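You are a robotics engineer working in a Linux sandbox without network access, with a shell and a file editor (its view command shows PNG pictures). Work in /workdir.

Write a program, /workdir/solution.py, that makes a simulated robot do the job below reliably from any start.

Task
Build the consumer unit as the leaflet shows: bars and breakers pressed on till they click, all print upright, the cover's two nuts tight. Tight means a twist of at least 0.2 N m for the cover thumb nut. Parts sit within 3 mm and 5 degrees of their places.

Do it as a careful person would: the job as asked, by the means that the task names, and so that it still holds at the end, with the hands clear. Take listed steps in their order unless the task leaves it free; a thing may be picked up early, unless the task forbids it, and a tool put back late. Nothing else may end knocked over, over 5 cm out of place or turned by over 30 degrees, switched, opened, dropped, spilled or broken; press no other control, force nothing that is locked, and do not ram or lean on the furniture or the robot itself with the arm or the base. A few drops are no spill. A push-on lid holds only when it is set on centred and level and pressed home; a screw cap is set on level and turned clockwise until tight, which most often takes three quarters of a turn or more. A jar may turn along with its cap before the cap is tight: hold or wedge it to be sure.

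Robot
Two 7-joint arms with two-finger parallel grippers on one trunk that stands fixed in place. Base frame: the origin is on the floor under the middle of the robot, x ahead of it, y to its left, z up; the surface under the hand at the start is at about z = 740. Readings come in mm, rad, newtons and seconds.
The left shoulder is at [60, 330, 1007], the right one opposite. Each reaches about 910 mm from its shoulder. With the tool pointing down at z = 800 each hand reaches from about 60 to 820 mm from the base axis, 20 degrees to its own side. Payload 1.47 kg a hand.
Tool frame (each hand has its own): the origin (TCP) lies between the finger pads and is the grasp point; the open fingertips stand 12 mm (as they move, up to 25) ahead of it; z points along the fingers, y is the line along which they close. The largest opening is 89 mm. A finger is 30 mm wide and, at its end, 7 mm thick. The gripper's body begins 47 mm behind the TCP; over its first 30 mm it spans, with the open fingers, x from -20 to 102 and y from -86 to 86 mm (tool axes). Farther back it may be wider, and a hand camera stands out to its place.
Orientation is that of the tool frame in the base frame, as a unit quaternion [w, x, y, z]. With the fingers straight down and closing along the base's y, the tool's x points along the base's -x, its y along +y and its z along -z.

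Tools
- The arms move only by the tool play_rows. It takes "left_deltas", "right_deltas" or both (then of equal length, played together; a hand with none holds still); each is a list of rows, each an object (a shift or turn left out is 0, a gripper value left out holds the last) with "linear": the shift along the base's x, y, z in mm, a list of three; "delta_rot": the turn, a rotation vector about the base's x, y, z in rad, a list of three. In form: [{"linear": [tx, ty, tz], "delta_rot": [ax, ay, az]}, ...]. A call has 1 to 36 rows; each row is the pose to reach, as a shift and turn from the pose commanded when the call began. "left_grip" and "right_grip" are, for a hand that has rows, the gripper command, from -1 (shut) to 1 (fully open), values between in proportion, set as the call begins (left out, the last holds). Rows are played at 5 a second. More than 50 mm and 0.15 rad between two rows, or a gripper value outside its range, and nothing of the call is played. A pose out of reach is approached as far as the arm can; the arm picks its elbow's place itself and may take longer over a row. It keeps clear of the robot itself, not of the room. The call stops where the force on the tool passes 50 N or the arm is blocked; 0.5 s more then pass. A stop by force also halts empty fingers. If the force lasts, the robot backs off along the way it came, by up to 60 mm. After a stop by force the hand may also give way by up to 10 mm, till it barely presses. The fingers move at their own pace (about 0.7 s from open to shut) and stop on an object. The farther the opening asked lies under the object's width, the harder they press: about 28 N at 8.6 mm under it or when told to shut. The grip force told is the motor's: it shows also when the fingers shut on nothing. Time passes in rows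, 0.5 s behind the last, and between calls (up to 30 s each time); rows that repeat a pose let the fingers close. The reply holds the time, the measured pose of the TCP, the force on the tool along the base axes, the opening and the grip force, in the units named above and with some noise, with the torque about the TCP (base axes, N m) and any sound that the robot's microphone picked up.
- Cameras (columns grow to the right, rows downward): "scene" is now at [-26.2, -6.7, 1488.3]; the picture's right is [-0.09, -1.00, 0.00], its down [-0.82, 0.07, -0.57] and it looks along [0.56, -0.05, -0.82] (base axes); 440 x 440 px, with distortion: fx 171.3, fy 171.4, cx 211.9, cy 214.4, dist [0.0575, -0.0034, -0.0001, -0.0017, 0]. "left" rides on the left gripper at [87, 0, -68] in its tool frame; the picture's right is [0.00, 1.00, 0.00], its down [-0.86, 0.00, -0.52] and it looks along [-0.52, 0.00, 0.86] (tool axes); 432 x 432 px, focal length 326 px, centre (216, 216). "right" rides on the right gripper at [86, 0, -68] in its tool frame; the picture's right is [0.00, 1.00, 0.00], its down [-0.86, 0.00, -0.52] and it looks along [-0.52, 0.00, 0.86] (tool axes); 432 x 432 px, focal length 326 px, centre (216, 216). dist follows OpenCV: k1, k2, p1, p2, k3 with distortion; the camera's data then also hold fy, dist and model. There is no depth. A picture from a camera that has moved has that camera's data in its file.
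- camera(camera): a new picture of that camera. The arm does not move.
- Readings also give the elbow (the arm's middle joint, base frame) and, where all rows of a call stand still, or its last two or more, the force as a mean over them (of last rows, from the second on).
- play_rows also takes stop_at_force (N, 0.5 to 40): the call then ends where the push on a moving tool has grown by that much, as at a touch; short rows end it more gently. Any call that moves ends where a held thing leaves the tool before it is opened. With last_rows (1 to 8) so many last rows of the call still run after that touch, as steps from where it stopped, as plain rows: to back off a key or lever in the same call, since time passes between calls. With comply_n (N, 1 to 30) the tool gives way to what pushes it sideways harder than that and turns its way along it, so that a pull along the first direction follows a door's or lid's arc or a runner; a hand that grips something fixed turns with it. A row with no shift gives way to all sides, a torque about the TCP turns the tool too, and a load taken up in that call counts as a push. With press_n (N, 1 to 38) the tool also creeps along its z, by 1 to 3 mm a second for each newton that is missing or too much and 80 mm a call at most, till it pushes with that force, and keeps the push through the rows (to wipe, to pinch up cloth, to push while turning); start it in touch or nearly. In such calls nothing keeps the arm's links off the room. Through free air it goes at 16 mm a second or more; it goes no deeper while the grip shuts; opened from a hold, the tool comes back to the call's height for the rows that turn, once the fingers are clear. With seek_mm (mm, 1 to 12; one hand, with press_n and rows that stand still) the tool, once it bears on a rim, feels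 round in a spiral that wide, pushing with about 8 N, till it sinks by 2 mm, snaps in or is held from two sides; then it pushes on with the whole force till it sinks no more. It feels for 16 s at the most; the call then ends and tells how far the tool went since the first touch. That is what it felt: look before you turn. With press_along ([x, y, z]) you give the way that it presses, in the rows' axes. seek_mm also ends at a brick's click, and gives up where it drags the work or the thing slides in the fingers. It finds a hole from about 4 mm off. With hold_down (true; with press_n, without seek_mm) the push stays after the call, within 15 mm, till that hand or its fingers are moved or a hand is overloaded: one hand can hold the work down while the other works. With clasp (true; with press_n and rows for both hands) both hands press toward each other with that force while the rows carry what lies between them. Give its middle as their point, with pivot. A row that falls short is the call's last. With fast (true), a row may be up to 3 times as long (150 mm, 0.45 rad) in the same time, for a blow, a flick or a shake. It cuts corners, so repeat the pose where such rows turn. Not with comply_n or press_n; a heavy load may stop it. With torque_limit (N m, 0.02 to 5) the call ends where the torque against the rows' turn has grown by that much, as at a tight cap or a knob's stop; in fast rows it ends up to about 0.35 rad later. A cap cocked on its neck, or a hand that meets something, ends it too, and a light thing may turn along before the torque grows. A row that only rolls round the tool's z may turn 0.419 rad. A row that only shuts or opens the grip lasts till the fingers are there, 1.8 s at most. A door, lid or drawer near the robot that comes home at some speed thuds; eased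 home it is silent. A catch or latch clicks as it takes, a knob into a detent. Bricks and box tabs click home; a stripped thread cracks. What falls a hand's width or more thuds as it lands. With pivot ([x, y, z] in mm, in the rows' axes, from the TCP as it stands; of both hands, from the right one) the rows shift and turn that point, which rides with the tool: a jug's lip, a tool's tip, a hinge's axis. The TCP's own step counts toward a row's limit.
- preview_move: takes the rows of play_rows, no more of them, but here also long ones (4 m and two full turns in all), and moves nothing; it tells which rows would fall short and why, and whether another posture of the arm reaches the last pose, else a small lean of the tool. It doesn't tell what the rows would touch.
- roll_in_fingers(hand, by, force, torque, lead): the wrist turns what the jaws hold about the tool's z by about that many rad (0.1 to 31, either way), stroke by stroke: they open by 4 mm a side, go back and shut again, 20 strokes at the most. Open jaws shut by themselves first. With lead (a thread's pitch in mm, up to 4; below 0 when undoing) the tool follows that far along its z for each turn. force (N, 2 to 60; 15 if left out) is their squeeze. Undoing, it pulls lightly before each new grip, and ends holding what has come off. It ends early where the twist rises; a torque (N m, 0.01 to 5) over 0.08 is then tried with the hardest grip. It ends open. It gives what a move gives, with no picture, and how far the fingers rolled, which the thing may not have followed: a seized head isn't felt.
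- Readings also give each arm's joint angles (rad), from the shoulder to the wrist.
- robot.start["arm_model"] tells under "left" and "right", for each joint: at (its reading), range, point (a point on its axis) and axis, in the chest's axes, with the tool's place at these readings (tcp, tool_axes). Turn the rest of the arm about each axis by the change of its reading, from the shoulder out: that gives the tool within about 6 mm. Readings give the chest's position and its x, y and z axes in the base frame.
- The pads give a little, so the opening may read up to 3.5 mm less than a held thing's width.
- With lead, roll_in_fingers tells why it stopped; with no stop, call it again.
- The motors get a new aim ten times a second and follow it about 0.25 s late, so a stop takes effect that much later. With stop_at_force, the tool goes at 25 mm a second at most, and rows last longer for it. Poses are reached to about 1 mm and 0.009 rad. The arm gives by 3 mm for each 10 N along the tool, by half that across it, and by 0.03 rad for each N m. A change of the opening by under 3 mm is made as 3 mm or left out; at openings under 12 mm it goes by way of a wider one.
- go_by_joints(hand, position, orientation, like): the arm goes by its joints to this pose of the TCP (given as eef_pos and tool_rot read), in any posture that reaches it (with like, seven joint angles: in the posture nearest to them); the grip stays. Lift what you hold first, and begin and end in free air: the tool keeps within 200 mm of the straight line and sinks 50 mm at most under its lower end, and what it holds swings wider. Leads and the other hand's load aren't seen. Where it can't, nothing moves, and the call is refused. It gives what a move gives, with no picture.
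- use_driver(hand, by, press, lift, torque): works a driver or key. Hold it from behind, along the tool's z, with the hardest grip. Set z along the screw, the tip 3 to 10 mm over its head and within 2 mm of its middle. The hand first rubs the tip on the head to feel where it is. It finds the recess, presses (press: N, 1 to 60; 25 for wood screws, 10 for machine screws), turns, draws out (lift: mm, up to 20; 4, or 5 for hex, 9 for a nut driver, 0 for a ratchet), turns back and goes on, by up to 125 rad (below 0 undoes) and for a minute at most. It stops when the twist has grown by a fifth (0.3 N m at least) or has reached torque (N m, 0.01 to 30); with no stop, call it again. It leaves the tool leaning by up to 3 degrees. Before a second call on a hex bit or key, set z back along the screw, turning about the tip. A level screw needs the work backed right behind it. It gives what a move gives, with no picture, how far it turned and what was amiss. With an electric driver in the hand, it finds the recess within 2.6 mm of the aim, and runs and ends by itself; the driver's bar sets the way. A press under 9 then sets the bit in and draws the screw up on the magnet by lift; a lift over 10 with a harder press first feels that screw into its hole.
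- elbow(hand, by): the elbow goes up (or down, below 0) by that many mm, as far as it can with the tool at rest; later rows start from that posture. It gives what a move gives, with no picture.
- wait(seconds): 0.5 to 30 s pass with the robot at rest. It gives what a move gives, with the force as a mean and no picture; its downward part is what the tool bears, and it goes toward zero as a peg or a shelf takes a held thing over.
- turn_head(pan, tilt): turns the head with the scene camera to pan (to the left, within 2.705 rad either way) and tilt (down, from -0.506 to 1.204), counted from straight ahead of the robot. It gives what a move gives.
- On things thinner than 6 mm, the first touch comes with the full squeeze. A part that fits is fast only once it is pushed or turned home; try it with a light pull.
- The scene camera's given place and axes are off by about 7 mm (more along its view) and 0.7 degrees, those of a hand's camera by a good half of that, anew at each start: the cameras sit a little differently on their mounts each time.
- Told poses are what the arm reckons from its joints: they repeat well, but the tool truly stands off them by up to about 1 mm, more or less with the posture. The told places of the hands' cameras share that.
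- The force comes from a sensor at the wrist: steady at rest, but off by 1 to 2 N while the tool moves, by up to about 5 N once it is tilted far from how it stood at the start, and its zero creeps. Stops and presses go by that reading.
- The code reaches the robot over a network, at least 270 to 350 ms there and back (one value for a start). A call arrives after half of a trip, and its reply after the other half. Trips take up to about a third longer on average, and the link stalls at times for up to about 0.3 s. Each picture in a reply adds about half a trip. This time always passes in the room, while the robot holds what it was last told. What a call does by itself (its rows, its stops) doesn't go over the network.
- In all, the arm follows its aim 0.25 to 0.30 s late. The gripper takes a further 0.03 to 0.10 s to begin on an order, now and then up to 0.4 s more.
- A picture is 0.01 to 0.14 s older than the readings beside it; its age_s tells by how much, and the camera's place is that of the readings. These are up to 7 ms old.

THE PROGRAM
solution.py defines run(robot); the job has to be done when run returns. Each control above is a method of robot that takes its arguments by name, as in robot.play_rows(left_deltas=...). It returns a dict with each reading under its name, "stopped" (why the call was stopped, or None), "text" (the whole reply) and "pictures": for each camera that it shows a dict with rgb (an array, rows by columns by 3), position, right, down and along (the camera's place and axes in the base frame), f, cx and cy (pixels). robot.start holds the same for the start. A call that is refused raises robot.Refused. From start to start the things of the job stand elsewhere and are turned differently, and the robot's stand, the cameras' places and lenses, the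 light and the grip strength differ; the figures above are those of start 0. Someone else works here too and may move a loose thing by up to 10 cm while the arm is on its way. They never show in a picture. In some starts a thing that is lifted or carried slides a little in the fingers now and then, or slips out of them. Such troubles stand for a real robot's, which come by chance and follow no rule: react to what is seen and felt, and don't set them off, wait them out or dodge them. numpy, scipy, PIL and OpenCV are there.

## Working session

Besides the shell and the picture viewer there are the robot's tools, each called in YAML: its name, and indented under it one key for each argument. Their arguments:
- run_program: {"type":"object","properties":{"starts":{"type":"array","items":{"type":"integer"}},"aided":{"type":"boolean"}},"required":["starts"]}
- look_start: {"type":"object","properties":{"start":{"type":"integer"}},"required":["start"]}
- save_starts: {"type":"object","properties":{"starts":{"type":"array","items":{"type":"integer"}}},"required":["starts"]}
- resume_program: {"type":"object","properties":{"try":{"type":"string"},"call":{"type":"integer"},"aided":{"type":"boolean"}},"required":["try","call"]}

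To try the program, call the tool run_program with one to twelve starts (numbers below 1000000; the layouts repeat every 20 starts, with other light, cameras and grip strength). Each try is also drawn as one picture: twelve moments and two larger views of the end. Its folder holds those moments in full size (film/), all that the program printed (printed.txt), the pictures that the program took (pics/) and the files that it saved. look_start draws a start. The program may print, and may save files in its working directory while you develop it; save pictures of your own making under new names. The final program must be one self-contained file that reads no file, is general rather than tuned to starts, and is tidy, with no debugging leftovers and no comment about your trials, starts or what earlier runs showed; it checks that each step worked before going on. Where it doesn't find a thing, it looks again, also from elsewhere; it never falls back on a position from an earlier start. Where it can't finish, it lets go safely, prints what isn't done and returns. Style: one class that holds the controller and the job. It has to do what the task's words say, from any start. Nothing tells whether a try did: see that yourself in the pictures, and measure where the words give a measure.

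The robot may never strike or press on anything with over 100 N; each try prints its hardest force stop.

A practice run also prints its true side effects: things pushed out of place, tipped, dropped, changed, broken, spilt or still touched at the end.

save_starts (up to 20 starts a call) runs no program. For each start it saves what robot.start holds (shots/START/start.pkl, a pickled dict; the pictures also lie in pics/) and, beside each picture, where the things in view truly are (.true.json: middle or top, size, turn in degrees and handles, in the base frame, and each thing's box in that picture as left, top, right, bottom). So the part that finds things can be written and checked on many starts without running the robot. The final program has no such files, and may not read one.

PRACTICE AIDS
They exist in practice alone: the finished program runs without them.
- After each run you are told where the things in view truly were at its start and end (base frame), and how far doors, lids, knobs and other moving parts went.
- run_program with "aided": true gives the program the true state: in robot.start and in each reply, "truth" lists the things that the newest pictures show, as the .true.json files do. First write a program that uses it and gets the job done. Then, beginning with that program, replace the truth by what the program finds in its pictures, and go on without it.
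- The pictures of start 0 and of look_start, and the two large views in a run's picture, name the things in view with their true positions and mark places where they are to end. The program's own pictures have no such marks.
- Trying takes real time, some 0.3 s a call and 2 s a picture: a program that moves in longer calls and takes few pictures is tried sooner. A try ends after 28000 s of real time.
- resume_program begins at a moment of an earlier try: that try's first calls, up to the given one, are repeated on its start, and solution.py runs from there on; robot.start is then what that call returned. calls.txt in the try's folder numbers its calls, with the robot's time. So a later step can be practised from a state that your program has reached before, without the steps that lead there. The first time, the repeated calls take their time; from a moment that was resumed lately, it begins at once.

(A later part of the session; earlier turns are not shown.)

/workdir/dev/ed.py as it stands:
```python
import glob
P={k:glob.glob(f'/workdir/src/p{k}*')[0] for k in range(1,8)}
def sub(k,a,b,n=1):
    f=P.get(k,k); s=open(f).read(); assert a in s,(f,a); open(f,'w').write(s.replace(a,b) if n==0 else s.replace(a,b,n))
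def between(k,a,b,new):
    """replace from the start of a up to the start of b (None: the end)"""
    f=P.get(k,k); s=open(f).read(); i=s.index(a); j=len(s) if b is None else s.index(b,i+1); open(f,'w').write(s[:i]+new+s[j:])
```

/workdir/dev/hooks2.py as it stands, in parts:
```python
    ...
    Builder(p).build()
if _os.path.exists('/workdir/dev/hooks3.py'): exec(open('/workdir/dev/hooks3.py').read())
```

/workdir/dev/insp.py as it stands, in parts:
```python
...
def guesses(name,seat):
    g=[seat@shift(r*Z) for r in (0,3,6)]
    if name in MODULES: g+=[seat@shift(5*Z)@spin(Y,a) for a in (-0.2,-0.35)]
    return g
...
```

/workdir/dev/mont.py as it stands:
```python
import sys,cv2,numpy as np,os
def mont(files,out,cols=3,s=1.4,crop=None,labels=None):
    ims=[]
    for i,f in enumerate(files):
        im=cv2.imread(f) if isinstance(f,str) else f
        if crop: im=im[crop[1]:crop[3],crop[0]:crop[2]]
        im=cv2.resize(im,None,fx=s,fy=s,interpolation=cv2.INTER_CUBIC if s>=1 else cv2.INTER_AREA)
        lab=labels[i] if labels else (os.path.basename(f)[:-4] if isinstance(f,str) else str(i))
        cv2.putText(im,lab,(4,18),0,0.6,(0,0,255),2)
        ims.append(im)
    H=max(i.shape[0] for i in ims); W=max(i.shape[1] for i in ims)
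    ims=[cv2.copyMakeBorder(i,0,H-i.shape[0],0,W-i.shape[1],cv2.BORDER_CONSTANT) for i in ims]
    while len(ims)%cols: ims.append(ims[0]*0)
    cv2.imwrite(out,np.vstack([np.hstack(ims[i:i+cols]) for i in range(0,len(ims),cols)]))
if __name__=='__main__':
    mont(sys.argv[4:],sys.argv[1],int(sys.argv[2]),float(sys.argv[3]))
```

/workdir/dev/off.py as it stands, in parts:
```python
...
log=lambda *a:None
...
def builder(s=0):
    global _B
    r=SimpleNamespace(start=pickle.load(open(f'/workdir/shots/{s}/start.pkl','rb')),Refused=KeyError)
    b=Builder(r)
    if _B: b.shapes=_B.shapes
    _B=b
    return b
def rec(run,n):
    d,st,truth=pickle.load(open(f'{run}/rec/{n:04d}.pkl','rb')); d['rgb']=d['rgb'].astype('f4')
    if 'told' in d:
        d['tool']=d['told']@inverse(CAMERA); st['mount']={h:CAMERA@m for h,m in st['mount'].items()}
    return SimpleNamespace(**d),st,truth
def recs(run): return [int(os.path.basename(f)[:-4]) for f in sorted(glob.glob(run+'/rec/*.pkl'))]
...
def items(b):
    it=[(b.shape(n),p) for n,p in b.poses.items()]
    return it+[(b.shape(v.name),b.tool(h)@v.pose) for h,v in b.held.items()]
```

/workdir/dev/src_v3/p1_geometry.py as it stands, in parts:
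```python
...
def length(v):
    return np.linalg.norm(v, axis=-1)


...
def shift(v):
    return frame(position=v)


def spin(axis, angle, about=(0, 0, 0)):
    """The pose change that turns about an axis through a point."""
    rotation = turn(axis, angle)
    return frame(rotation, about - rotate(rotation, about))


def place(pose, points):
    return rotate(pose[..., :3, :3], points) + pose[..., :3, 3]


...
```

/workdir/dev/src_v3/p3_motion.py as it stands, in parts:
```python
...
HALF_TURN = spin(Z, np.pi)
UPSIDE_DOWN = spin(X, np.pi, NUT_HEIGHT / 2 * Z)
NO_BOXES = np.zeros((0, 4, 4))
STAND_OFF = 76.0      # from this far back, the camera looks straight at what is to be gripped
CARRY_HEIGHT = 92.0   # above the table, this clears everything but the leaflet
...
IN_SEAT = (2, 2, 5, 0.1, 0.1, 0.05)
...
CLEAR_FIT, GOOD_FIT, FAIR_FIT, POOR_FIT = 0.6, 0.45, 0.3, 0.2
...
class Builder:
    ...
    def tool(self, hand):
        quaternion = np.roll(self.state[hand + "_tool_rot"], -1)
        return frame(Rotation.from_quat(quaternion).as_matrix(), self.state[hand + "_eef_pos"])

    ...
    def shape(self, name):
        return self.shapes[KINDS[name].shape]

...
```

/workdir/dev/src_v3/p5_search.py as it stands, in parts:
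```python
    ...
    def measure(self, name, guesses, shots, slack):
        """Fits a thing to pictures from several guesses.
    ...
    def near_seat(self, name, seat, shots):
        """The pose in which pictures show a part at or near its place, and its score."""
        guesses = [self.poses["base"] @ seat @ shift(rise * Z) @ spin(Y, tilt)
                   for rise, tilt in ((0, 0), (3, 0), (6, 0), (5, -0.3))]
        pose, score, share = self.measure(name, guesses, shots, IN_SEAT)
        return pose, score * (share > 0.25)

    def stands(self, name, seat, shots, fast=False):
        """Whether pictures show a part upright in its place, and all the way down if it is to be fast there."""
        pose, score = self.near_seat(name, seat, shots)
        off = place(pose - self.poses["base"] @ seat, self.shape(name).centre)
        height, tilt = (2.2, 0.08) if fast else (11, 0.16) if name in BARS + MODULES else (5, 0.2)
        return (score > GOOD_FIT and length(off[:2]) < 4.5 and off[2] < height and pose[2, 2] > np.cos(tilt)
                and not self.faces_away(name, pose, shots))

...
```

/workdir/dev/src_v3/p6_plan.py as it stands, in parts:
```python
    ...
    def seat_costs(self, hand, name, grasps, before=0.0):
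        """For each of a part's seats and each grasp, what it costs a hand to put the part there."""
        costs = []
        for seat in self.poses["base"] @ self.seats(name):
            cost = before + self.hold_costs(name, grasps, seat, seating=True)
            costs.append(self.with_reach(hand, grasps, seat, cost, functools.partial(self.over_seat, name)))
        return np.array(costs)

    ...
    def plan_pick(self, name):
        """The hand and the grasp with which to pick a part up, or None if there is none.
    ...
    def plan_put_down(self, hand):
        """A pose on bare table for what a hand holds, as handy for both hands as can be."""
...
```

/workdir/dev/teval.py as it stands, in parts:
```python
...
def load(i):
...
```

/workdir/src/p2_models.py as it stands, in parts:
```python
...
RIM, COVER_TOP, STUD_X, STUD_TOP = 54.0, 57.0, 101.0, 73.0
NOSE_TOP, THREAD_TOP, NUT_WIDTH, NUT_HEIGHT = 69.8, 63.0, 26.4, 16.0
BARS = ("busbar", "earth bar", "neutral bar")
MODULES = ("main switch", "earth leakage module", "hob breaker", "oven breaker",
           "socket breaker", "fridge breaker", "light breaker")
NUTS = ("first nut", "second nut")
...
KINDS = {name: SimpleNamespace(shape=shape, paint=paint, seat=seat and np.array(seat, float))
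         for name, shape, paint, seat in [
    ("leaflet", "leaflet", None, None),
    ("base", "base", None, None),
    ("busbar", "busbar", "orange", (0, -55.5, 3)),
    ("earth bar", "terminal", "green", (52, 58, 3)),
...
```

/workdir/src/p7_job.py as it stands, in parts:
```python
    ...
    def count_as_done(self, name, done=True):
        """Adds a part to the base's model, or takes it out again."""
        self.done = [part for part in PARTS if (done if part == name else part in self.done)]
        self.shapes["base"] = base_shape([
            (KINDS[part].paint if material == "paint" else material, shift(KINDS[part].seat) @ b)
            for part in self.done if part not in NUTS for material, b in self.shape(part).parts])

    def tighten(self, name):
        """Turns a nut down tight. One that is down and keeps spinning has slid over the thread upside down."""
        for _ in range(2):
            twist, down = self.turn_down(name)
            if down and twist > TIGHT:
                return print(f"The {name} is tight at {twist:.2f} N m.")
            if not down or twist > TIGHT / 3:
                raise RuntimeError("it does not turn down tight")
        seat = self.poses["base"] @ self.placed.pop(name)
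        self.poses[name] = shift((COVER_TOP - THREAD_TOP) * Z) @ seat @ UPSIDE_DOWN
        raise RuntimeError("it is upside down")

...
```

run_program:
  starts: [227,200,204,209]
  aided: true

```text
start 227: the program ran to its end; ended at 2670 s after 1159 calls; force stops 0; side effects: none; picture: runs/048_start227/film.png
truly, at the start (base frame, mm): consumer unit base middle [497.0, -136.0, 776.0], turned 13.0 degrees; consumer unit cover middle [389.0, -435.0, 750.0], turned -90.0 degrees; neutral terminal bar middle [254.0, -230.0, 747.0], turned 83.0 degrees; earth terminal bar middle [272.0, -58.0, 747.0], turned -89.0 degrees; insulated busbar middle [315.0, -202.0, 753.0], turned -105.0 degrees; main switch module middle [361.0, 359.0, 758.0], turned 27.0 degrees; earth leakage module middle [540.0, 256.0, 758.0], turned -90.0 degrees; hob breaker module middle [237.0, 44.0, 749.0], turned -144.0 degrees; oven breaker module middle [556.0, 81.0, 749.0], turned -161.0 degrees; socket breaker module middle [308.0, 136.0, 749.0], turned -65.0 degrees; fridge breaker module middle [427.0, 158.0, 749.0], turned -74.0 degrees; light breaker module middle [301.0, 246.0, 749.0], turned 5.0 degrees; cover thumb nut middle [626.0, -332.0, 748.0], turned 160.0 degrees; cover thumb nut middle [578.0, -400.0, 748.0], turned -178.0 degrees; leaflet middle [786.0, -62.0, 873.0], turned -92.0 degrees
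truly, at the end (base frame, mm): consumer unit base middle [498.0, -136.0, 776.0], turned 13.0 degrees; consumer unit cover middle [498.0, -136.0, 804.0], turned 13.0 degrees; neutral terminal bar middle [254.0, -230.0, 747.0], turned 83.0 degrees; earth terminal bar middle [272.0, -58.0, 747.0], turned -89.0 degrees; insulated busbar middle [315.0, -202.0, 753.0], turned -105.0 degrees; main switch module middle [361.0, 359.0, 758.0], turned 27.0 degrees; earth leakage module middle [540.0, 256.0, 758.0], turned -90.0 degrees; hob breaker module middle [237.0, 44.0, 749.0], turned -144.0 degrees; oven breaker module middle [560.0, 81.0, 749.0], turned -158.0 degrees; socket breaker module middle [308.0, 136.0, 749.0], turned -65.0 degrees; fridge breaker module middle [427.0, 158.0, 749.0], turned -74.0 degrees; light breaker module middle [301.0, 246.0, 749.0], turned 5.0 degrees; cover thumb nut middle [626.0, -332.0, 748.0], turned 160.0 degrees; cover thumb nut middle [400.0, -160.0, 805.0], turned -89.0 degrees
Setback with the second nut: it does not stand in its place.
Setback with the second nut: it does not stand in its place.
Setback with the second nut: the second nut is no longer where it was.
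Setback with the second nut: the second nut is no longer where it was.
Setback with the second nut: the second nut is no longer where it was.
Setback with the second nut: the second nut is no longer where it was.
Setback with the second nut: the second nut is no longer where it was.
Setback with the second nut: the second nut is no longer where it was.
Setback with the second nut: it does not stand in its place.
Setback with the second nut: it does not stand in its place.
Setback with the second nut: it is upside down.
Setback with the second nut: it slipped out of the fingers.
The second nut is tight at 0.33 N m.

start 200: the program ran to its end; ended at 1506 s after 654 calls; force stops 0; side effects: none; picture: runs/048_start200/film.png
truly, at the start (base frame, mm): consumer unit base middle [515.0, -100.0, 776.0], turned -90.0 degrees; consumer unit cover middle [402.0, -367.0, 750.0], turned 16.0 degrees; neutral terminal bar middle [290.0, -139.0, 747.0], turned 89.0 degrees; earth terminal bar middle [351.0, -159.0, 747.0], turned -29.0 degrees; insulated busbar middle [459.0, 127.0, 746.0], turned -97.0 degrees; main switch module middle [308.0, 359.0, 758.0], turned 178.0 degrees; earth leakage module middle [385.0, 202.0, 758.0], turned -179.0 degrees; hob breaker module middle [563.0, 136.0, 749.0], turned -36.0 degrees; oven breaker module middle [478.0, 360.0, 749.0], turned -93.0 degrees; socket breaker module middle [338.0, 81.0, 749.0], turned -148.0 degrees; fridge breaker module middle [299.0, 181.0, 749.0], turned -18.0 degrees; light breaker module middle [689.0, 16.0, 749.0], turned 88.0 degrees; cover thumb nut middle [709.0, -295.0, 748.0], turned -144.0 degrees; cover thumb nut middle [620.0, -461.0, 748.0], turned -85.0 degrees
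truly, at the end (base frame, mm): consumer unit base middle [515.0, -100.0, 776.0], turned -90.0 degrees; consumer unit cover middle [515.0, -101.0, 804.0], turned -90.0 degrees; neutral terminal bar middle [290.0, -139.0, 747.0], turned 89.0 degrees; earth terminal bar middle [351.0, -159.0, 747.0], turned -29.0 degrees; insulated busbar middle [459.0, 127.0, 746.0], turned -97.0 degrees; main switch module middle [308.0, 359.0, 758.0], turned 178.0 degrees; earth leakage module middle [385.0, 202.0, 758.0], turned -179.0 degrees; hob breaker module middle [563.0, 136.0, 749.0], turned -36.0 degrees; oven breaker module middle [478.0, 360.0, 749.0], turned -93.0 degrees; socket breaker module middle [338.0, 81.0, 749.0], turned -148.0 degrees; fridge breaker module middle [299.0, 181.0, 749.0], turned -18.0 degrees; light breaker module middle [689.0, 16.0, 749.0], turned 88.0 degrees; cover thumb nut middle [510.0, 62.0, 753.0], turned 180.0 degrees; cover thumb nut middle [620.0, -461.0, 748.0], turned -85.0 degrees
Setback with the first nut: the first nut is no longer where it was.
Stopped at the first nut: no attempt has brought it to its place. Not done: first nut.

start 204: the program ran to its end; ended at 814 s after 371 calls; force stops 0; side effects: none; picture: runs/048_start204/film.png
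truly, at the start (base frame, mm): consumer unit base middle [452.0, -6.0, 776.0], turned -87.0 degrees; consumer unit cover middle [366.0, -365.0, 750.0], turned 27.0 degrees; neutral terminal bar middle [483.0, -178.0, 747.0], turned 161.0 degrees; earth terminal bar middle [250.0, 93.0, 747.0], turned -53.0 degrees; insulated busbar middle [323.0, 45.0, 753.0], turned -89.0 degrees; main switch module middle [272.0, 221.0, 758.0], turned 128.0 degrees; earth leakage module middle [613.0, -62.0, 758.0], turned 155.0 degrees; hob breaker module middle [433.0, 405.0, 749.0], turned -59.0 degrees; oven breaker module middle [613.0, 317.0, 749.0], turned 31.0 degrees; socket breaker module middle [387.0, 228.0, 749.0], turned 162.0 degrees; fridge breaker module middle [317.0, 501.0, 749.0], turned 177.0 degrees; light breaker module middle [317.0, 376.0, 749.0], turned 96.0 degrees; cover thumb nut middle [312.0, -181.0, 748.0], turned 93.0 degrees; cover thumb nut middle [597.0, -273.0, 748.0], turned 162.0 degrees; leaflet middle [782.0, -37.0, 873.0], turned -91.0 degrees
truly, at the end (base frame, mm): consumer unit base middle [453.0, -5.0, 776.0], turned -87.0 degrees; consumer unit cover middle [453.0, -5.0, 804.0], turned -87.0 degrees; neutral terminal bar middle [483.0, -178.0, 747.0], turned 161.0 degrees; earth terminal bar middle [250.0, 93.0, 747.0], turned -53.0 degrees; insulated busbar middle [323.0, 45.0, 753.0], turned -89.0 degrees; main switch module middle [272.0, 221.0, 758.0], turned 128.0 degrees; earth leakage module middle [613.0, -62.0, 758.0], turned 155.0 degrees; hob breaker module middle [433.0, 405.0, 749.0], turned -59.0 degrees; oven breaker module middle [613.0, 317.0, 749.0], turned 31.0 degrees; socket breaker module middle [387.0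, 228.0, 749.0], turned 162.0 degrees; fridge breaker module middle [317.0, 501.0, 749.0], turned 177.0 degrees; light breaker module middle [317.0, 376.0, 749.0], turned 96.0 degrees; cover thumb nut middle [458.0, -106.0, 805.0], turned -85.0 degrees; cover thumb nut middle [597.0, -273.0, 748.0], turned 162.0 degrees
Setback with the first nut: it slipped out of the fingers.
Setback with the first nut: it has slid too far in the fingers.
Setback with the first nut: the fingers did not get hold of it.
The first nut is tight at 0.32 N m.

start 209: the program ran to its end; ended at 1401 s after 530 calls; force stops 0; side effects: none; picture: runs/048_start209/film.png
truly, at the start (base frame, mm): consumer unit base middle [498.0, -130.0, 776.0], turned -97.0 degrees; consumer unit cover middle [401.0, -481.0, 750.0], turned -160.0 degrees; neutral terminal bar middle [261.0, -269.0, 747.0], turned 68.0 degrees; earth terminal bar middle [340.0, 33.0, 747.0], turned -114.0 degrees; insulated busbar middle [529.0, 80.0, 746.0], turned 175.0 degrees; main switch module middle [457.0, 182.0, 758.0], turned -75.0 degrees; earth leakage module middle [591.0, 187.0, 758.0], turned 105.0 degrees; hob breaker module middle [261.0, 272.0, 749.0], turned -27.0 degrees; oven breaker module middle [310.0, 143.0, 749.0], turned -171.0 degrees; socket breaker module middle [559.0, 314.0, 749.0], turned 160.0 degrees; fridge breaker module middle [296.0, -69.0, 749.0], turned -83.0 degrees; light breaker module middle [378.0, 341.0, 749.0], turned -164.0 degrees; cover thumb nut middle [330.0, -258.0, 748.0], turned 53.0 degrees; cover thumb nut middle [670.0, -400.0, 748.0], turned -152.0 degrees; leaflet middle [755.0, -78.0, 873.0], turned -89.0 degrees
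truly, at the end (base frame, mm): consumer unit base middle [497.0, -131.0, 776.0], turned -97.0 degrees; consumer unit cover middle [497.0, -131.0, 804.0], turned -98.0 degrees; neutral terminal bar middle [261.0, -269.0, 747.0], turned 68.0 degrees; earth terminal bar middle [340.0, 33.0, 747.0], turned -114.0 degrees; insulated busbar middle [529.0, 80.0, 746.0], turned 175.0 degrees; main switch module middle [457.0, 182.0, 758.0], turned -75.0 degrees; earth leakage module middle [591.0, 187.0, 758.0], turned 105.0 degrees; hob breaker module middle [261.0, 272.0, 749.0], turned -27.0 degrees; oven breaker module middle [310.0, 143.0, 749.0], turned -171.0 degrees; socket breaker module middle [559.0, 314.0, 749.0], turned 160.0 degrees; fridge breaker module middle [296.0, -69.0, 749.0], turned -83.0 degrees; light breaker module middle [378.0, 341.0, 749.0], turned -164.0 degrees; cover thumb nut middle [330.0, -258.0, 748.0], turned 53.0 degrees; cover thumb nut middle [510.0, -30.0, 805.0], turned -169.0 degrees
Setback with the second nut: it is upside down.
Setback with the second nut: the second nut is no longer where it was.
The second nut is tight at 0.37 N m.
```

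```bash
cd /workdir; for s in 227 200 209; do echo "=========== $s"; grep -E "^==|TROUBLE|TURN|noted| -- (seat|put_down|wiggle|look_for|survey)|    plan|tumbled" runs/048_start$s/log.txt | sed -e 's/^ *//' | cut -c1-190 | awk '/first nut|second nut|TURN/{f=1} f' | head -130; done
```

```text
=========== 227
== pick @91 second nut []
plan right w 26.400 lean 60.000 tip [ 5.   -0.    2.09] cpu 0.964
== pass_on @105 right ['second nut']
-- put_down right
== search @110 []
-- look_for second nut
noted [ 393.39   68.51  751.89  -41.09 -101.42  101.42] up -0.000 [([626.0, -332.0, 748.0], 0), ([389.0, 64.0, 753.0], 90)]
tumbled second nut cpu 10.465 [ 393.39   68.51  751.89  -41.09 -101.42  101.42]
== pick @122 second nut []
plan right w 26.400 lean 60.000 tip [ 0.   -8.66  5.75] cpu 0.869
== pass_on @136 right ['second nut']
-- seat right
== fasten @157 second nut []
TURN_DOWN [([626.0, -332.0, 748.0], 0), ([399.0, -160.0, 805.0], 180)]
TROUBLE advance it does not stand in its place
== search @162 []
-- look_for second nut
tumbled second nut cpu 10.320 NOT FOUND
-- survey
-- look_for second nut
tumbled second nut cpu 9.127 NOT FOUND
-- survey
-- look_for second nut
== fasten @250 second nut []
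TURN_DOWN [([626.0, -332.0, 748.0], 0), ([399.0, -160.0, 805.0], 180)]
TROUBLE advance it does not stand in its place
== search @255 []
-- look_for second nut
noted [ 227.28 -331.82  761.07   41.62  126.16   18.41] up -0.664 [([626.0, -332.0, 748.0], 0), ([399.0, -160.0, 805.0], 180)]
tumbled second nut cpu 10.521 [ 227.28 -331.82  761.07   41.62  126.16   18.41]
== pick @267 second nut []
plan right w 26.400 lean 43.429 tip [0. 0. 7.] cpu 0.871
TROUBLE advance the second nut is no longer where it was
== search @272 []
-- look_for second nut
tumbled second nut cpu 10.604 NOT FOUND
-- look_for earth bar
-- survey
-- look_for second nut
noted [632.45 479.76 751.89   0.47  90.    -0.47] up 0.000 [([626.0, -332.0, 748.0], 0), ([399.0, -160.0, 805.0], 180)]
tumbled second nut cpu 11.926 [632.45 479.76 751.89   0.47  90.    -0.47]
== look_over @330 []
-- survey
== search @357 []
-- look_for second nut
noted [ 814.56  359.73  758.48 -107.06  -64.86   32.11] up -0.532 [([626.0, -332.0, 748.0], 0), ([399.0, -160.0, 805.0], 180)]
tumbled second nut cpu 10.914 [ 814.56  359.73  758.48 -107.06  -64.86   32.11]
== pick @367 second nut []
plan left w 26.400 lean 17.423 tip [ 0.   0.  14.5] cpu 0.511
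TROUBLE advance the second nut is no longer where it was
== search @372 []
-- look_for second nut
tumbled second nut cpu 11.212 NOT FOUND
-- survey
-- survey
-- look_for second nut
noted [ 644.39  531.83  761.32   43.46 -142.73   70.99] up -0.604 [([626.0, -332.0, 748.0], 0), ([399.0, -160.0, 805.0], 180)]
tumbled second nut cpu 10.687 [ 644.39  531.83  761.32   43.46 -142.73   70.99]
== pick @446 second nut []
plan left w 26.400 lean 24.285 tip [ 0.   0.  14.5] cpu 0.536
TROUBLE advance the second nut is no longer where it was
== search @451 []
-- look_for second nut
noted [813.17 382.18 746.13  39.48  22.69  58.17] up 0.726 [([626.0, -332.0, 748.0], 0), ([399.0, -160.0, 805.0], 180)]
tumbled second nut cpu 9.674 [813.17 382.18 746.13  39.48  22.69  58.17]
== pick @462 second nut []
plan left w 26.400 lean 16.225 tip [0. 0. 7.] cpu 1.080
TROUBLE advance the second nut is no longer where it was
== search @467 []
-- look_for second nut
tumbled second nut cpu 10.391 NOT FOUND
-- survey
-- look_for second nut
noted [632.46 480.3  751.89   0.37  90.    -0.37] up 0.000 [([626.0, -332.0, 748.0], 0), ([399.0, -160.0, 805.0], 180)]
tumbled second nut cpu 10.057 [632.46 480.3  751.89   0.37  90.    -0.37]
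== look_over @515 []
-- survey
== search @542 []
-- look_for second nut
noted [ 797.16  369.67  751.18  -42.93   58.41 -117.9 ] up 0.521 [([626.0, -332.0, 748.0], 0), ([399.0, -160.0, 805.0], 180)]
tumbled second nut cpu 12.937 [ 797.16  369.67  751.18  -42.93   58.41 -117.9 ]
== pick @552 second nut []
plan left w 26.400 lean 28.067 tip [-3.54  3.54 15.66] cpu 1.119
TROUBLE advance the second nut is no longer where it was
== search @557 []
-- look_for second nut
noted [632.94 508.04 754.9   75.59  79.86  75.14] up -0.148 [([626.0, -332.0, 748.0], 0), ([399.0, -160.0, 805.0], 180)]
tumbled second nut cpu 13.198 [632.94 508.04 754.9   75.59  79.86  75.14]
== pick @568 second nut []
plan left w 26.400 lean 10.365 tip [0. 0. 7.] cpu 0.638
TROUBLE advance the second nut is no longer where it was
== search @572 []
-- look_for second nut
tumbled second nut cpu 12.537 NOT FOUND
-- survey
-- survey
-- look_for second nut
== fasten @646 second nut []
TURN_DOWN [([626.0, -332.0, 748.0], 0), ([399.0, -160.0, 805.0], 180)]
TROUBLE advance it does not stand in its place
== search @651 []
-- look_for second nut
== look_over @663 []
-- survey
== fasten @690 second nut []
TURN_DOWN [([626.0, -332.0, 748.0], 0), ([399.0, -160.0, 805.0], 180)]
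TURNED 0.000 True
TURN_DOWN [([626.0, -332.0, 748.0], 0), ([399.0, -160.0, 805.0], 180)]
TROUBLE advance it does not stand in its place
== search @794 []
-- look_for second nut
== fasten @805 second nut []
TURN_DOWN [([626.0, -332.0, 748.0], 0), ([399.0, -160.0, 805.0], 180)]
TURNED 0.000 True
TURN_DOWN [([626.0, -332.0, 748.0], 0), ([399.0, -159.0, 805.0], 180)]
TURNED 0.000 True
TROUBLE advance it is upside down
== pick @1009 second nut []
plan left w 26.400 lean 60.000 tip [0.   5.   2.09] cpu 0.824
== pass_on @1022 left ['second nut']
-- put_down left
TROUBLE advance it slipped out of the fingers
== search @1026 []
-- look_for second nut
noted [513.19  75.11 739.69   0.    -0.    -5.45] up 1.000 [([626.0, -332.0, 748.0], 0), ([514.0, 76.0, 748.0], 0)]
== look_over @1037 []
-- survey
== pick @1063 second nut []
plan right w 26.400 lean 0.000 tip [-9.24 -3.83  7.  ] cpu 1.261
== pass_on @1075 right ['second nut']
=========== 200
== pick @88 first nut []
plan right w 26.400 lean 60.000 tip [ 0.   -5.    2.09] cpu 0.919
== pass_on @102 right ['first nut']
-- put_down right
== search @107 []
-- look_for first nut
noted [510.9   70.13 751.58  90.     0.8    0.8 ] up -0.000 [([511.0, 62.0, 753.0], 90), ([620.0, -461.0, 748.0], 0)]
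tumbled first nut cpu 11.302 [510.9   70.13 751.58  90.     0.8    0.8 ]
== pick @119 first nut []
plan left w 26.400 lean 0.000 tip [ 0.   0.  14.5] cpu 0.769
== pass_on @131 left ['first nut']
-- put_down left
== search @135 []
-- look_for first nut
noted [509.91  69.18 751.58  68.53 -69.76  68.53] up 0.000 [([510.0, 62.0, 753.0], 90), ([620.0, -461.0, 748.0], 0)]
tumbled first nut cpu 10.745 [509.91  69.18 751.58  68.53 -69.76  68.53]
== pick @146 first nut []
plan left w 26.400 lean 15.000 tip [0. 0. 7.] cpu 0.685
== pass_on @158 left ['first nut']
-- put_down left
== search @162 []
-- look_for first nut
noted [509.54  69.99 751.58  68.16  70.   -68.16] up -0.000 [([510.0, 62.0, 753.0], 90), ([620.0, -461.0, 748.0], 0)]
tumbled first nut cpu 10.319 [509.54  69.99 751.58  68.16  70.   -68.16]
-- look_for neutral bar
== pick @184 first nut []
plan left w 26.400 lean 0.000 tip [0. 0. 7.] cpu 0.733
== pass_on @196 left ['first nut']
-- put_down left
== search @200 []
-- look_for first nut
noted [510.99  68.77 751.58  90.    -0.46  -0.46] up -0.000 [([510.0, 60.0, 753.0], 90), ([620.0, -461.0, 748.0], 0)]
tumbled first nut cpu 10.280 [510.99  68.77 751.58  90.    -0.46  -0.46]
== pick @211 first nut []
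plan left w 26.400 lean 0.000 tip [0. 0. 7.] cpu 0.704
== pass_on @224 left ['first nut']
-- put_down left
== search @228 []
-- look_for first nut
noted [510.71  69.2  751.58  90.    -0.09  -0.09] up 0.000 [([510.0, 61.0, 753.0], 90), ([620.0, -461.0, 748.0], 0)]
tumbled first nut cpu 10.635 [510.71  69.2  751.58  90.    -0.09  -0.09]
== pick @239 first nut []
plan left w 26.400 lean 0.000 tip [0. 0. 7.] cpu 0.751
== pass_on @251 left ['first nut']
-- put_down left
== search @255 []
-- look_for first nut
noted [511.21  68.4  751.58  67.54 -70.38  67.54] up -0.000 [([510.0, 60.0, 753.0], 90), ([620.0, -461.0, 748.0], 0)]
tumbled first nut cpu 11.074 [511.21  68.4  751.58  67.54 -70.38  67.54]
== pick @266 first nut []
plan left w 26.400 lean 15.000 tip [ 0.   0.  14.5] cpu 0.728
== pass_on @278 left ['first nut']
-- put_down left
== search @282 []
-- look_for first nut
noted [509.16  67.97 751.58  71.4  -67.89  71.4 ] up -0.000 [([509.0, 60.0, 753.0], 90), ([620.0, -461.0, 748.0], 0)]
tumbled first nut cpu 11.403 [509.16  67.97 751.58  71.4  -67.89  71.4 ]
== pick @293 first nut []
plan left w 26.400 lean 15.000 tip [ 0.   0.  14.5] cpu 0.794
== pass_on @305 left ['first nut']
-- put_down left
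== search @309 []
-- look_for first nut
noted [ 423.63 -114.12  816.28 -113.6    57.77  -79.57] up -0.344 [([510.0, 60.0, 753.0], 90), ([620.0, -461.0, 748.0], 0)]
tumbled first nut cpu 11.480 [ 423.63 -114.12  816.28 -113.6    57.77  -79.57]
== pick @320 first nut []
plan left w 26.400 lean 14.205 tip [ 0.    0.   10.75] cpu 0.787
TROUBLE advance the first nut is no longer where it was
== search @324 []
-- look_for first nut
noted [512.21  73.35 756.12 124.65 -39.48  18.21] up -0.638 [([510.0, 60.0, 753.0], 90), ([620.0, -461.0, 748.0], 0)]
tumbled first nut cpu 11.509 [512.21  73.35 756.12 124.65 -39.48  18.21]
== pick @335 first nut []
plan right w 26.400 lean 10.551 tip [ 2.71  6.53 21.57] cpu 0.819
== pass_on @347 right ['first nut']
-- put_down right
== search @351 []
-- look_for first nut
noted [512.91  59.54 751.58  28.51  86.68 -28.51] up -0.000 [([519.0, 55.0, 753.0], 90), ([620.0, -461.0, 748.0], 0)]
tumbled first nut cpu 11.385 [512.91  59.54 751.58  28.51  86.68 -28.51]
== pick @362 first nut []
plan right w 26.400 lean 15.000 tip [ 0.   0.  14.5] cpu 0.753
== pass_on @375 right ['first nut']
-- put_down right
== search @379 []
-- look_for first nut
noted [511.53  67.85 751.58  69.59  69.09 -69.59] up -0.000 [([511.0, 60.0, 753.0], 90), ([620.0, -461.0, 748.0], 0)]
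tumbled first nut cpu 10.658 [511.53  67.85 751.58  69.59  69.09 -69.59]
== pick @390 first nut []
plan left w 26.400 lean 0.000 tip [ 0.   0.  14.5] cpu 0.737
== pass_on @403 left ['first nut']
-- put_down left
== search @407 []
-- look_for first nut
noted [509.78  69.8  751.58  89.99   1.17   1.17] up -0.000 [([510.0, 62.0, 753.0], 90), ([620.0, -461.0, 748.0], 0)]
tumbled first nut cpu 10.371 [509.78  69.8  751.58  89.99   1.17   1.17]
== pick @418 first nut []
plan left w 26.400 lean 0.000 tip [ 0.   0.  14.5] cpu 0.672
== pass_on @430 left ['first nut']
-- put_down left
== search @434 []
-- look_for first nut
noted [509.49  69.48 751.58  89.99   1.24   1.24] up -0.000 [([510.0, 62.0, 753.0], 90), ([620.0, -461.0, 748.0], 0)]
tumbled first nut cpu 12.159 [509.49  69.48 751.58  89.99   1.24   1.24]
== pick @445 first nut []
plan left w 26.400 lean 0.000 tip [ 0.   0.  14.5] cpu 0.885
== pass_on @457 left ['first nut']
-- put_down left
== search @461 []
-- look_for first nut
noted [510.01  69.6  751.58  90.     0.46   0.46] up -0.000 [([510.0, 62.0, 753.0], 90), ([620.0, -461.0, 748.0], 0)]
tumbled first nut cpu 14.454 [510.01  69.6  751.58  90.     0.46   0.46]
== pick @472 first nut []
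plan left w 26.400 lean 0.000 tip [ 0.   0.  14.5] cpu 0.951
== pass_on @484 left ['first nut']
-- put_down left
== search @488 []
-- look_for first nut
noted [509.36  69.75 751.58  69.07  69.42 -69.07] up -0.000 [([509.0, 62.0, 753.0], 90), ([620.0, -461.0, 748.0], 0)]
tumbled first nut cpu 13.599 [509.36  69.75 751.58  69.07  69.42 -69.07]
== pick @499 first nut []
plan left w 26.400 lean 0.000 tip [ 0.   0.  14.5] cpu 0.871
== pass_on @512 left ['first nut']
-- put_down left
== search @516 []
-- look_for first nut
noted [510.1   69.56 751.58  69.87  68.9  -69.87] up -0.000 [([510.0, 62.0, 753.0], 90), ([620.0, -461.0, 748.0], 0)]
tumbled first nut cpu 13.081 [510.1   69.56 751.58  69.87  68.9  -69.87]
== pick @527 first nut []
plan left w 26.400 lean 0.000 tip [ 0.   0.  14.5] cpu 0.853
=========== 209
== pick @86 second nut []
plan right w 26.400 lean 60.000 tip [ 5.   -0.    2.09] cpu 0.973
== pass_on @100 right ['second nut']
-- put_down right
== search @105 []
-- look_for second nut
noted [ 400.75  117.74  751.56 -126.83    0.98  126.83] up 0.000 [([330.0, -258.0, 748.0], 0), ([393.0, 119.0, 753.0], 90)]
tumbled second nut cpu 11.753 [ 400.75  117.74  751.56 -126.83    0.98  126.83]
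== pick @116 second nut []
plan right w 26.400 lean 60.000 tip [-8.66  0.    2.  ] cpu 0.996
== pass_on @130 right ['second nut']
-- seat right
-- wiggle right
-- wiggle right
-- wiggle right
== fasten @152 second nut []
TURN_DOWN [([330.0, -258.0, 748.0], 0), ([510.0, -31.0, 805.0], 180)]
TURNED 0.000 True
TURN_DOWN [([330.0, -258.0, 748.0], 0), ([510.0, -31.0, 805.0], 180)]
TURNED 0.000 True
TROUBLE advance it is upside down
== pick @353 second nut []
plan left w 26.400 lean 60.000 tip [ 5.   -0.    2.09] cpu 1.031
== pass_on @366 left ['second nut']
-- put_down left
== search @370 []
-- look_for second nut
noted [ 429.75 -139.78  809.46    1.26  -65.66  -15.96] up 0.416 [([330.0, -258.0, 748.0], 0), ([478.0, 31.0, 753.0], 90)]
tumbled second nut cpu 10.747 [ 429.75 -139.78  809.46    1.26  -65.66  -15.96]
== pick @381 second nut []
plan left w 26.400 lean 50.700 tip [ 9.66 -0.    4.41] cpu 1.247
TROUBLE advance the second nut is no longer where it was
== search @385 []
-- look_for second nut
noted [477.83  38.78 751.56  68.29  69.91 -68.29] up 0.000 [([330.0, -258.0, 748.0], 0), ([478.0, 31.0, 753.0], 90)]
tumbled second nut cpu 10.701 [477.83  38.78 751.56  68.29  69.91 -68.29]
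== pick @398 second nut []
plan right w 26.400 lean 0.000 tip [0. 0. 7.] cpu 0.833
== pass_on @410 right ['second nut']
-- put_down right
== search @414 []
-- look_for second nut
noted [ 380.69  120.43  751.56 -126.92   -0.79 -126.92] up 0.000 [([330.0, -258.0, 748.0], 0), ([389.0, 120.0, 753.0], 90)]
tumbled second nut cpu 10.267 [ 380.69  120.43  751.56 -126.92   -0.79 -126.92]
== pick @425 second nut []
plan left w 26.400 lean 45.000 tip [0. 0. 7.] cpu 0.805
== pass_on @437 left ['second nut']
-- seat left
-- wiggle left
== fasten @455 second nut []
TURN_DOWN [([330.0, -258.0, 748.0], 0), ([510.0, -30.0, 811.0], 0)]
TURNED 0.372 True
== withdraw @529 []
```

```bash
cd /workdir && rm dev/hooks3.py.bak 2>/dev/null; mv dev/hooks3.py dev/hooks3_stud.txt; cp dev/final_v3.py solution.py
grep -E "^==|measure second nut|TROUBLE adv" runs/048_start227/log.txt | awk '/@157/{f=1} f' | grep -E -A3 "fasten|@162|@255|@651|@794" | cut -c1-170 | head -70; grep -n "drawn_to" src/*.py; sed -n 507,537p solution.py
```

```text
== fasten @157 second nut []
    measure second nut 4 score 0.250 share 1.000 moved [ 1.13 -0.86  3.75 -5.71 -4.39 -0.12]
    measure second nut 4 score 0.250 share 1.000 moved [ 1.13 -0.86  3.75 -5.71 -4.39 -0.12]
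TROUBLE advance it does not stand in its place
== search @162 []
    measure second nut 4 score 0.663 share 1.000 moved [  -0.67   -0.34   11.67 -168.95   -7.12    0.4 ]
    measure second nut 4 score 0.687 share 1.000 moved [  -1.13    0.39   10.8  -176.15    8.2   -14.74]
    measure second nut 4 score 0.000 share 0.000 moved [ 0.  0.  0. -0. -0. -0.]
--
== fasten @250 second nut []
    measure second nut 4 score 0.507 share 1.000 moved [  3.82   0.06  19.31 176.77  17.56 -10.45]
    measure second nut 4 score 0.507 share 1.000 moved [  3.82   0.06  19.31 176.77  17.56 -10.45]
TROUBLE advance it does not stand in its place
== search @255 []
    measure second nut 4 score 0.716 share 1.000 moved [   0.6    -0.64   10.55 -173.19   -5.5    -9.28]
    measure second nut 4 score 0.665 share 1.000 moved [   0.47   -1.13   11.69 -173.42  -25.45  -11.6 ]
== pick @267 second nut []
--
== fasten @646 second nut []
    measure second nut 4 score 0.537 share 1.000 moved [  2.81  -0.08  17.1  176.77  18.82  -9.91]
    measure second nut 4 score 0.537 share 1.000 moved [  2.81  -0.08  17.1  176.77  18.82  -9.91]
TROUBLE advance it does not stand in its place
== search @651 []
    measure second nut 4 score 0.627 share 1.000 moved [ 1.61  2.73 -5.26  7.41 -4.39  2.2 ]
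    measure second nut 4 score 0.630 share 1.000 moved [ 3.13  0.53 -5.42  0.91 -7.97  0.69]
== look_over @663 []
== fasten @690 second nut []
    measure second nut 4 score 0.649 share 1.000 moved [  2.43   0.83  -5.06   3.92 -10.39   0.21]
    measure second nut 4 score 0.536 share 1.000 moved [   0.58   -2.1    11.34 -171.39  -10.5    -6.58]
    measure second nut 4 score 0.536 share 1.000 moved [   0.58   -2.1    11.34 -171.39  -10.5    -6.58]
--
== search @794 []
    measure second nut 4 score 0.732 share 0.842 moved [   0.27   -1.46    9.37 -169.92  -34.31   -7.53]
    measure second nut 4 score 0.648 share 0.870 moved [ 1.62 -0.34 -6.92 -1.43 -9.67  1.27]
== fasten @805 second nut []
    measure second nut 4 score 0.610 share 1.000 moved [-3.23  1.65 -3.35  4.84  8.59 -0.23]
    measure second nut 4 score 0.577 share 1.000 moved [-2.53  1.53 -3.65  5.17  6.52  0.76]
TROUBLE advance it is upside down
--
== fasten @1088 second nut []
    measure second nut 4 score 0.797 share 1.000 moved [ 1.34  1.4   2.57  2.49 -3.92 -0.55]
== withdraw @1157 []
src/p3_motion.py:49:        self.drawn_to = []  # places toward which the present part has been drawn
src/p6_plan.py:171:            tried = sum(length(centre + way - goal) < 12 for goal in self.drawn_to)
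src/p7_job.py:69:        self.drawn_to.append(place(self.poses[name], self.shape(name).centre) + way)
src/p7_job.py:270:        self.missed, self.drawn_to, self.unsure = [], [], name == MODULES[-1]
    """Drives both arms through the job. A step that fails raises RuntimeError."""

    def __init__(self, robot):
        self.robot, self.state = robot, robot.start
        self.arms = {hand: self.read_arm(robot.start, hand) for hand in HANDS}
        self.shapes = {
            "single": module_shape(17.6), "double": module_shape(35.6), "terminal": terminal_shape(),
            "busbar": busbar_shape(), "nut": nut_shape(), "cover": cover_shape(),
            "base": base_shape(), "leaflet": leaflet_shape()}
        self.table = TABLE
        self.mount = {hand: CAMERA for hand in HANDS}       # each camera's pose on its gripper
        self.gains = {hand: np.ones(3) for hand in HANDS}   # each camera's white balance
        self.poses = {}     # the things that rest on the table
        self.held = {}      # hand -> name, pose in the tool's frame, grasp
        self.lost = {}      # where things were before they went missing
        self.placed = {}    # parts that are in their places but not yet fast -> their poses in the base's frame
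        self.done = []
        self.missed = []    # grasps that have failed on the present part
        self.drawn_to = []  # places toward which the present part has been drawn
        self.calibrated = False
        self.spots = []     # places where the table has been seen to carry something
        self.ruled_out = []   # places where a search has found nothing
        self.mistaken = []    # places where a part has proved not to be when the hand came for it
        self.surveys = itertools.cycle(SURVEYS)
        self.clicked = set()
        self.unsure = False   # whether it is time to look everything over
        self.random = np.random.default_rng(0)

    # ------------------------------------------------------------ the arms' model

    @staticmethod
```

```bash
cd /workdir && cat > dev/nutstand.py <<'E'
from off import *
b=builder(); F='/tmp/nutstand.pkl'
if not os.path.exists(F):
  out=[]
  for run in sorted(glob.glob('/workdir/runs/0[234]*')):
    if not os.path.isdir(run+'/rec') or int(os.path.basename(run)[:3])<27: continue
    ns=recs(run)
    for n in ns[-40:] if os.path.basename(run)[:3] in('027','030','035') else ns:
      try: shot,st,truth=rec(run,n)
      except Exception: continue
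      nm=[k for k in st.get('placed',{}) if k in NUTS]
      if not nm or 'base' not in st['poses'] or not truth or st['held']: continue
      c=place(st['poses']['base'],KINDS[nm[0]].seat+(0,0,8))
      if length(shot.tool[:3,3]-c)>90: continue
      t=[t for t in truth if 'nut' in t['name'] and 'centre' in t and length(np.array(t['centre'])-c)<12]
      out.append((os.path.basename(run),n,shot,{k:st[k] for k in('mount','gains','table','poses','placed','done')},nm[0],t[0] if t else None))
  pickle.dump(out,open(F,'wb'))
out=pickle.load(open(F,'rb')); res={}; bases={}
for run,n,shot,st,name,t in out:
    b.__dict__.update(st); key=tuple(d for d in st['done'] if d not in NUTS)
    if key not in bases:
        b.done=list(key); b.count_as_done(name,False); bases[key]=b.shapes['base']
    b.shapes['base']=bases[key]
    pose,score=b.near_seat(name,st['placed'][name],[shot]); ok=b.stands(name,st['placed'][name],[shot])
    off=place(pose-b.poses['base']@st['placed'][name],b.shape(name).centre)
    kind='none' if not t else ('inverted' if t['tilt']>150 else 'up' if t['tilt']<15 else 'cocked')+(' low' if t['centre'][2]<808 else '')
    res.setdefault(kind,[]).append(ok)
    if ok!=(kind not in('none',)) or kind.startswith('inv'): print(run,n,kind,ok,'score %.2f'%score,off,'tilt %.2f'%np.arccos(abs(pose[2,2])),pose[2,2]>0)
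for k,v in res.items(): print(k,sum(v),len(v))
E
timeout 500 python dev/nutstand.py
```

```text
028_start130 1033 inverted low False score 0.40 [ 1.29  0.33 10.01] tilt 0.06 True
028_start130 1050 inverted low True score 0.60 [ 0.37 -1.63 -3.97] tilt 0.16 True
028_start130 1168 inverted low False score 0.60 [ 0.6  -2.17 -3.02] tilt 0.07 False
028_start130 1258 inverted low True score 0.58 [ 0.18 -1.39 -4.32] tilt 0.15 True
028_start130 1353 inverted low False score 0.52 [ 1.33 -2.15 -3.1 ] tilt 0.11 False
028_start130 1399 inverted low False score 0.59 [-0.02 -1.33 -3.19] tilt 0.11 False
028_start130 1418 inverted low False score 0.56 [ 0.64 -2.03 -2.76] tilt 0.09 False
028_start130 1435 inverted low True score 0.62 [ 0.39 -1.68 -3.97] tilt 0.16 True
028_start130 1580 inverted low False score 0.72 [ 1.13 -1.68 -4.22] tilt 0.06 False
028_start130 1597 inverted low False score 0.69 [ 1.22 -2.55 -3.82] tilt 0.06 False
030_start158 851 up False score 0.85 [0.05 2.97 5.13] tilt 0.04 True
048_start209 156 inverted low True score 0.65 [-0.59  1.42 -3.81] tilt 0.20 True
048_start209 257 inverted low True score 0.68 [-0.59 -1.   -5.5 ] tilt 0.19 True
048_start227 162 inverted low False score 0.26 [-0.07 -2.71  2.28] tilt 0.06 True
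048_start227 255 inverted low True score 0.50 [-0.04  0.97 -3.32] tilt 0.16 True
048_start227 651 inverted low False score 0.60 [ 0.41  0.03 -5.11] tilt 0.16 False
048_start227 694 inverted low True score 0.68 [ 0.87  0.02 -4.82] tilt 0.20 True
048_start227 794 inverted low False score 0.55 [ 0.54 -0.17 -8.64] tilt 0.14 False
048_start227 812 inverted low True score 0.62 [-1.29 -1.28 -3.22] tilt 0.17 True
048_start227 912 inverted low True score 0.59 [-1.48 -0.53 -3.63] tilt 0.18 True
up 78 79
inverted low 9 19
up low 1 1
```

```bash
cd /workdir && python - <<'E'
import sys; sys.path.insert(0,'/workdir/dev')
from ed import *
sub(5,'''                   for rise, tilt in ((0, 0), (3, 0), (6, 0), (5, -0.3))]
        pose, score, share = self.measure(name, guesses, shots, IN_SEAT)
''','''                   for rise, tilt in ((0, 0), (3, 0), (6, 0), (5, -0.3))]
        if name in NUTS:
            guesses += [guesses[0] @ SUNK, guesses[0] @ SUNK @ UPSIDE_DOWN]
        pose, score, share = self.measure(name, guesses, shots, IN_SEAT)
''')
sub(5,'''        """Whether pictures show a part upright in its place, and all the way down if it is to be fast there."""
''','''        """Whether pictures show a part upright in its place, and all the way down if it is to be fast there.

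        A nut passes either way up, since only turning it tells for sure.
        """
''')
sub(5,'''        height, tilt = (2.2, 0.08) if fast else (11, 0.16) if name in BARS + MODULES else (5, 0.2)
        return (score > GOOD_FIT and length(off[:2]) < 4.5 and off[2] < height and pose[2, 2] > np.cos(tilt)
''','''        height, tilt = (2.2, 0.08) if fast else (7, 0.3) if name in NUTS else (5, 0.2) if name == "cover" else (11, 0.16)
        return (score > GOOD_FIT and length(off[:2]) < 4.5 and off[2] < height and abs(pose[2, 2]) > np.cos(tilt)
''')
sub(7,'''        seat = self.poses["base"] @ self.placed.pop(name)
        self.poses[name] = shift((COVER_TOP - THREAD_TOP) * Z) @ seat @ UPSIDE_DOWN
''','''        self.poses[name] = self.poses["base"] @ self.placed.pop(name) @ SUNK @ UPSIDE_DOWN
''')
sub(3,'''UPSIDE_DOWN = spin(X, np.pi, NUT_HEIGHT / 2 * Z)
''','''UPSIDE_DOWN = spin(X, np.pi, NUT_HEIGHT / 2 * Z)
SUNK = shift((COVER_TOP - THREAD_TOP) * Z)   # from where a nut is set on its stud to where it meets the cover
''')
E
timeout 500 python dev/nutstand.py; awk 'length>120{print FILENAME": "FNR": "length}' src/*.py
```

```text
028_start130 1033 inverted low True score 0.85 [ 1.4  -0.66 -6.98] tilt 0.02 False
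028_start130 1050 inverted low True score 0.72 [ 0.56 -0.48 -6.96] tilt 0.00 False
028_start130 1168 inverted low True score 0.85 [ 0.75 -0.09 -7.38] tilt 0.02 False
028_start130 1258 inverted low True score 0.74 [ 0.72 -0.62 -6.85] tilt 0.01 False
028_start130 1353 inverted low True score 0.78 [ 1.54 -0.18 -7.2 ] tilt 0.02 False
028_start130 1399 inverted low True score 0.82 [ 0.71 -0.11 -7.35] tilt 0.02 False
028_start130 1418 inverted low True score 0.80 [ 0.78 -0.05 -7.28] tilt 0.02 False
028_start130 1435 inverted low True score 0.78 [ 0.64 -0.56 -6.9 ] tilt 0.00 False
028_start130 1580 inverted low True score 0.81 [ 1.25  0.28 -7.48] tilt 0.02 False
028_start130 1597 inverted low True score 0.82 [ 0.88 -0.68 -7.11] tilt 0.00 False
048_start209 156 inverted low True score 0.78 [-0.43  2.07 -6.09] tilt 0.03 False
048_start209 257 inverted low True score 0.83 [-0.18 -0.73 -7.05] tilt 0.03 False
048_start227 162 inverted low True score 0.72 [-1.76 -0.06 -7.42] tilt 0.02 False
048_start227 255 inverted low True score 0.67 [-0.27 -0.37 -6.35] tilt 0.03 False
048_start227 651 inverted low True score 0.67 [-0.22 -0.78 -6.04] tilt 0.02 False
048_start227 694 inverted low True score 0.75 [ 0.72 -0.16 -5.96] tilt 0.02 False
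048_start227 794 inverted low True score 0.68 [ 1.7  -0.07 -5.85] tilt 0.03 False
048_start227 812 inverted low True score 0.71 [-0.12 -1.56 -5.99] tilt 0.03 False
048_start227 912 inverted low True score 0.72 [-0.66 -0.44 -5.85] tilt 0.02 False
up 79 79
inverted low 19 19
up low 1 1
src/p5_search.py: 322: 121
```

```bash
cd /workdir && python - <<'E'
import sys; sys.path.insert(0,'/workdir/dev')
from ed import *
sub(5,'''(7, 0.3) if name in NUTS else (5, 0.2) if name == "cover" else (11, 0.16)''','''(11, 0.16) if name in BARS + MODULES else (5, 0.2)''')
E
timeout 300 python dev/nutstand.py | tail -4
cat > dev/putdown.py <<'E'
"""after a put-down of a held nut: how often can the next grasp take it to its seat?"""
from off import *
b=builder(); log=print
def load(run,n):
    shot,st,truth=rec('/workdir/runs/'+run,n); b.__dict__.update(st)
    b.done=[]; [b.count_as_done(d) for d in (BARS+MODULES+('cover',))]
    b.poses={k:v for k,v in b.poses.items() if k in ('base','leaflet')+NUTS}
    return shot
cases=[]
for run in ('048_start200','048_start209','048_start227','048_start204'):
    ns=[]
    for l in open(f'/workdir/runs/{run}/log.txt'):
        if ' shot ' in l: last=int(l.split()[0][1:])
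        if '-- put_down' in l: ns.append(last)
    cases+=[(run,n) for n in ns[:3]]
for run,n in cases:
    res=[]
    for k in range(int(sys.argv[1])):
        shot=load(run,n); hand=shot.hand
        if hand not in b.held: break
        b.state=dict(b.state); b.random=np.random.default_rng(k); name=b.held[hand].name
        b.drawn_to=b.moved_to=[np.zeros(3)]*min(k,1)
        pose=b.plan_put_down(hand); b.held={}; b.poses[name]=pose; b.missed=[]
        h,g=b.plan_pick(name)
        ok=np.isfinite(b.seat_costs(h,name,g).min())
        res.append('%s(%d,%d,up %.0f)'%('OK ' if ok else 'no ',pose[0,3],pose[1,3],pose[2,2]))
    print(run,n,*res,flush=True)
E
timeout 280 python dev/putdown.py 1
```

```text
048_start227 912 inverted low True score 0.72 [-0.66 -0.44 -5.85] tilt 0.02 False
up 78 79
inverted low 19 19
up low 1 1
048_start200 102 OK (390,129,up 0)
048_start200 131 OK (429,120,up 0)
048_start200 158 OK (420,99,up 0)
048_start209 100 OK (399,120,up 0)
048_start209 366 OK (450,80,up 0)
048_start209 410 OK (390,129,up 0)
048_start227 105 OK (426,113,up 0)
048_start227 1022 OK (489,60,up 0)
048_start204 103 OK (383,186,up 0)
048_start204 131 no (390,-189,up 0)
048_start204 156 no (399,180,up 0)
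```

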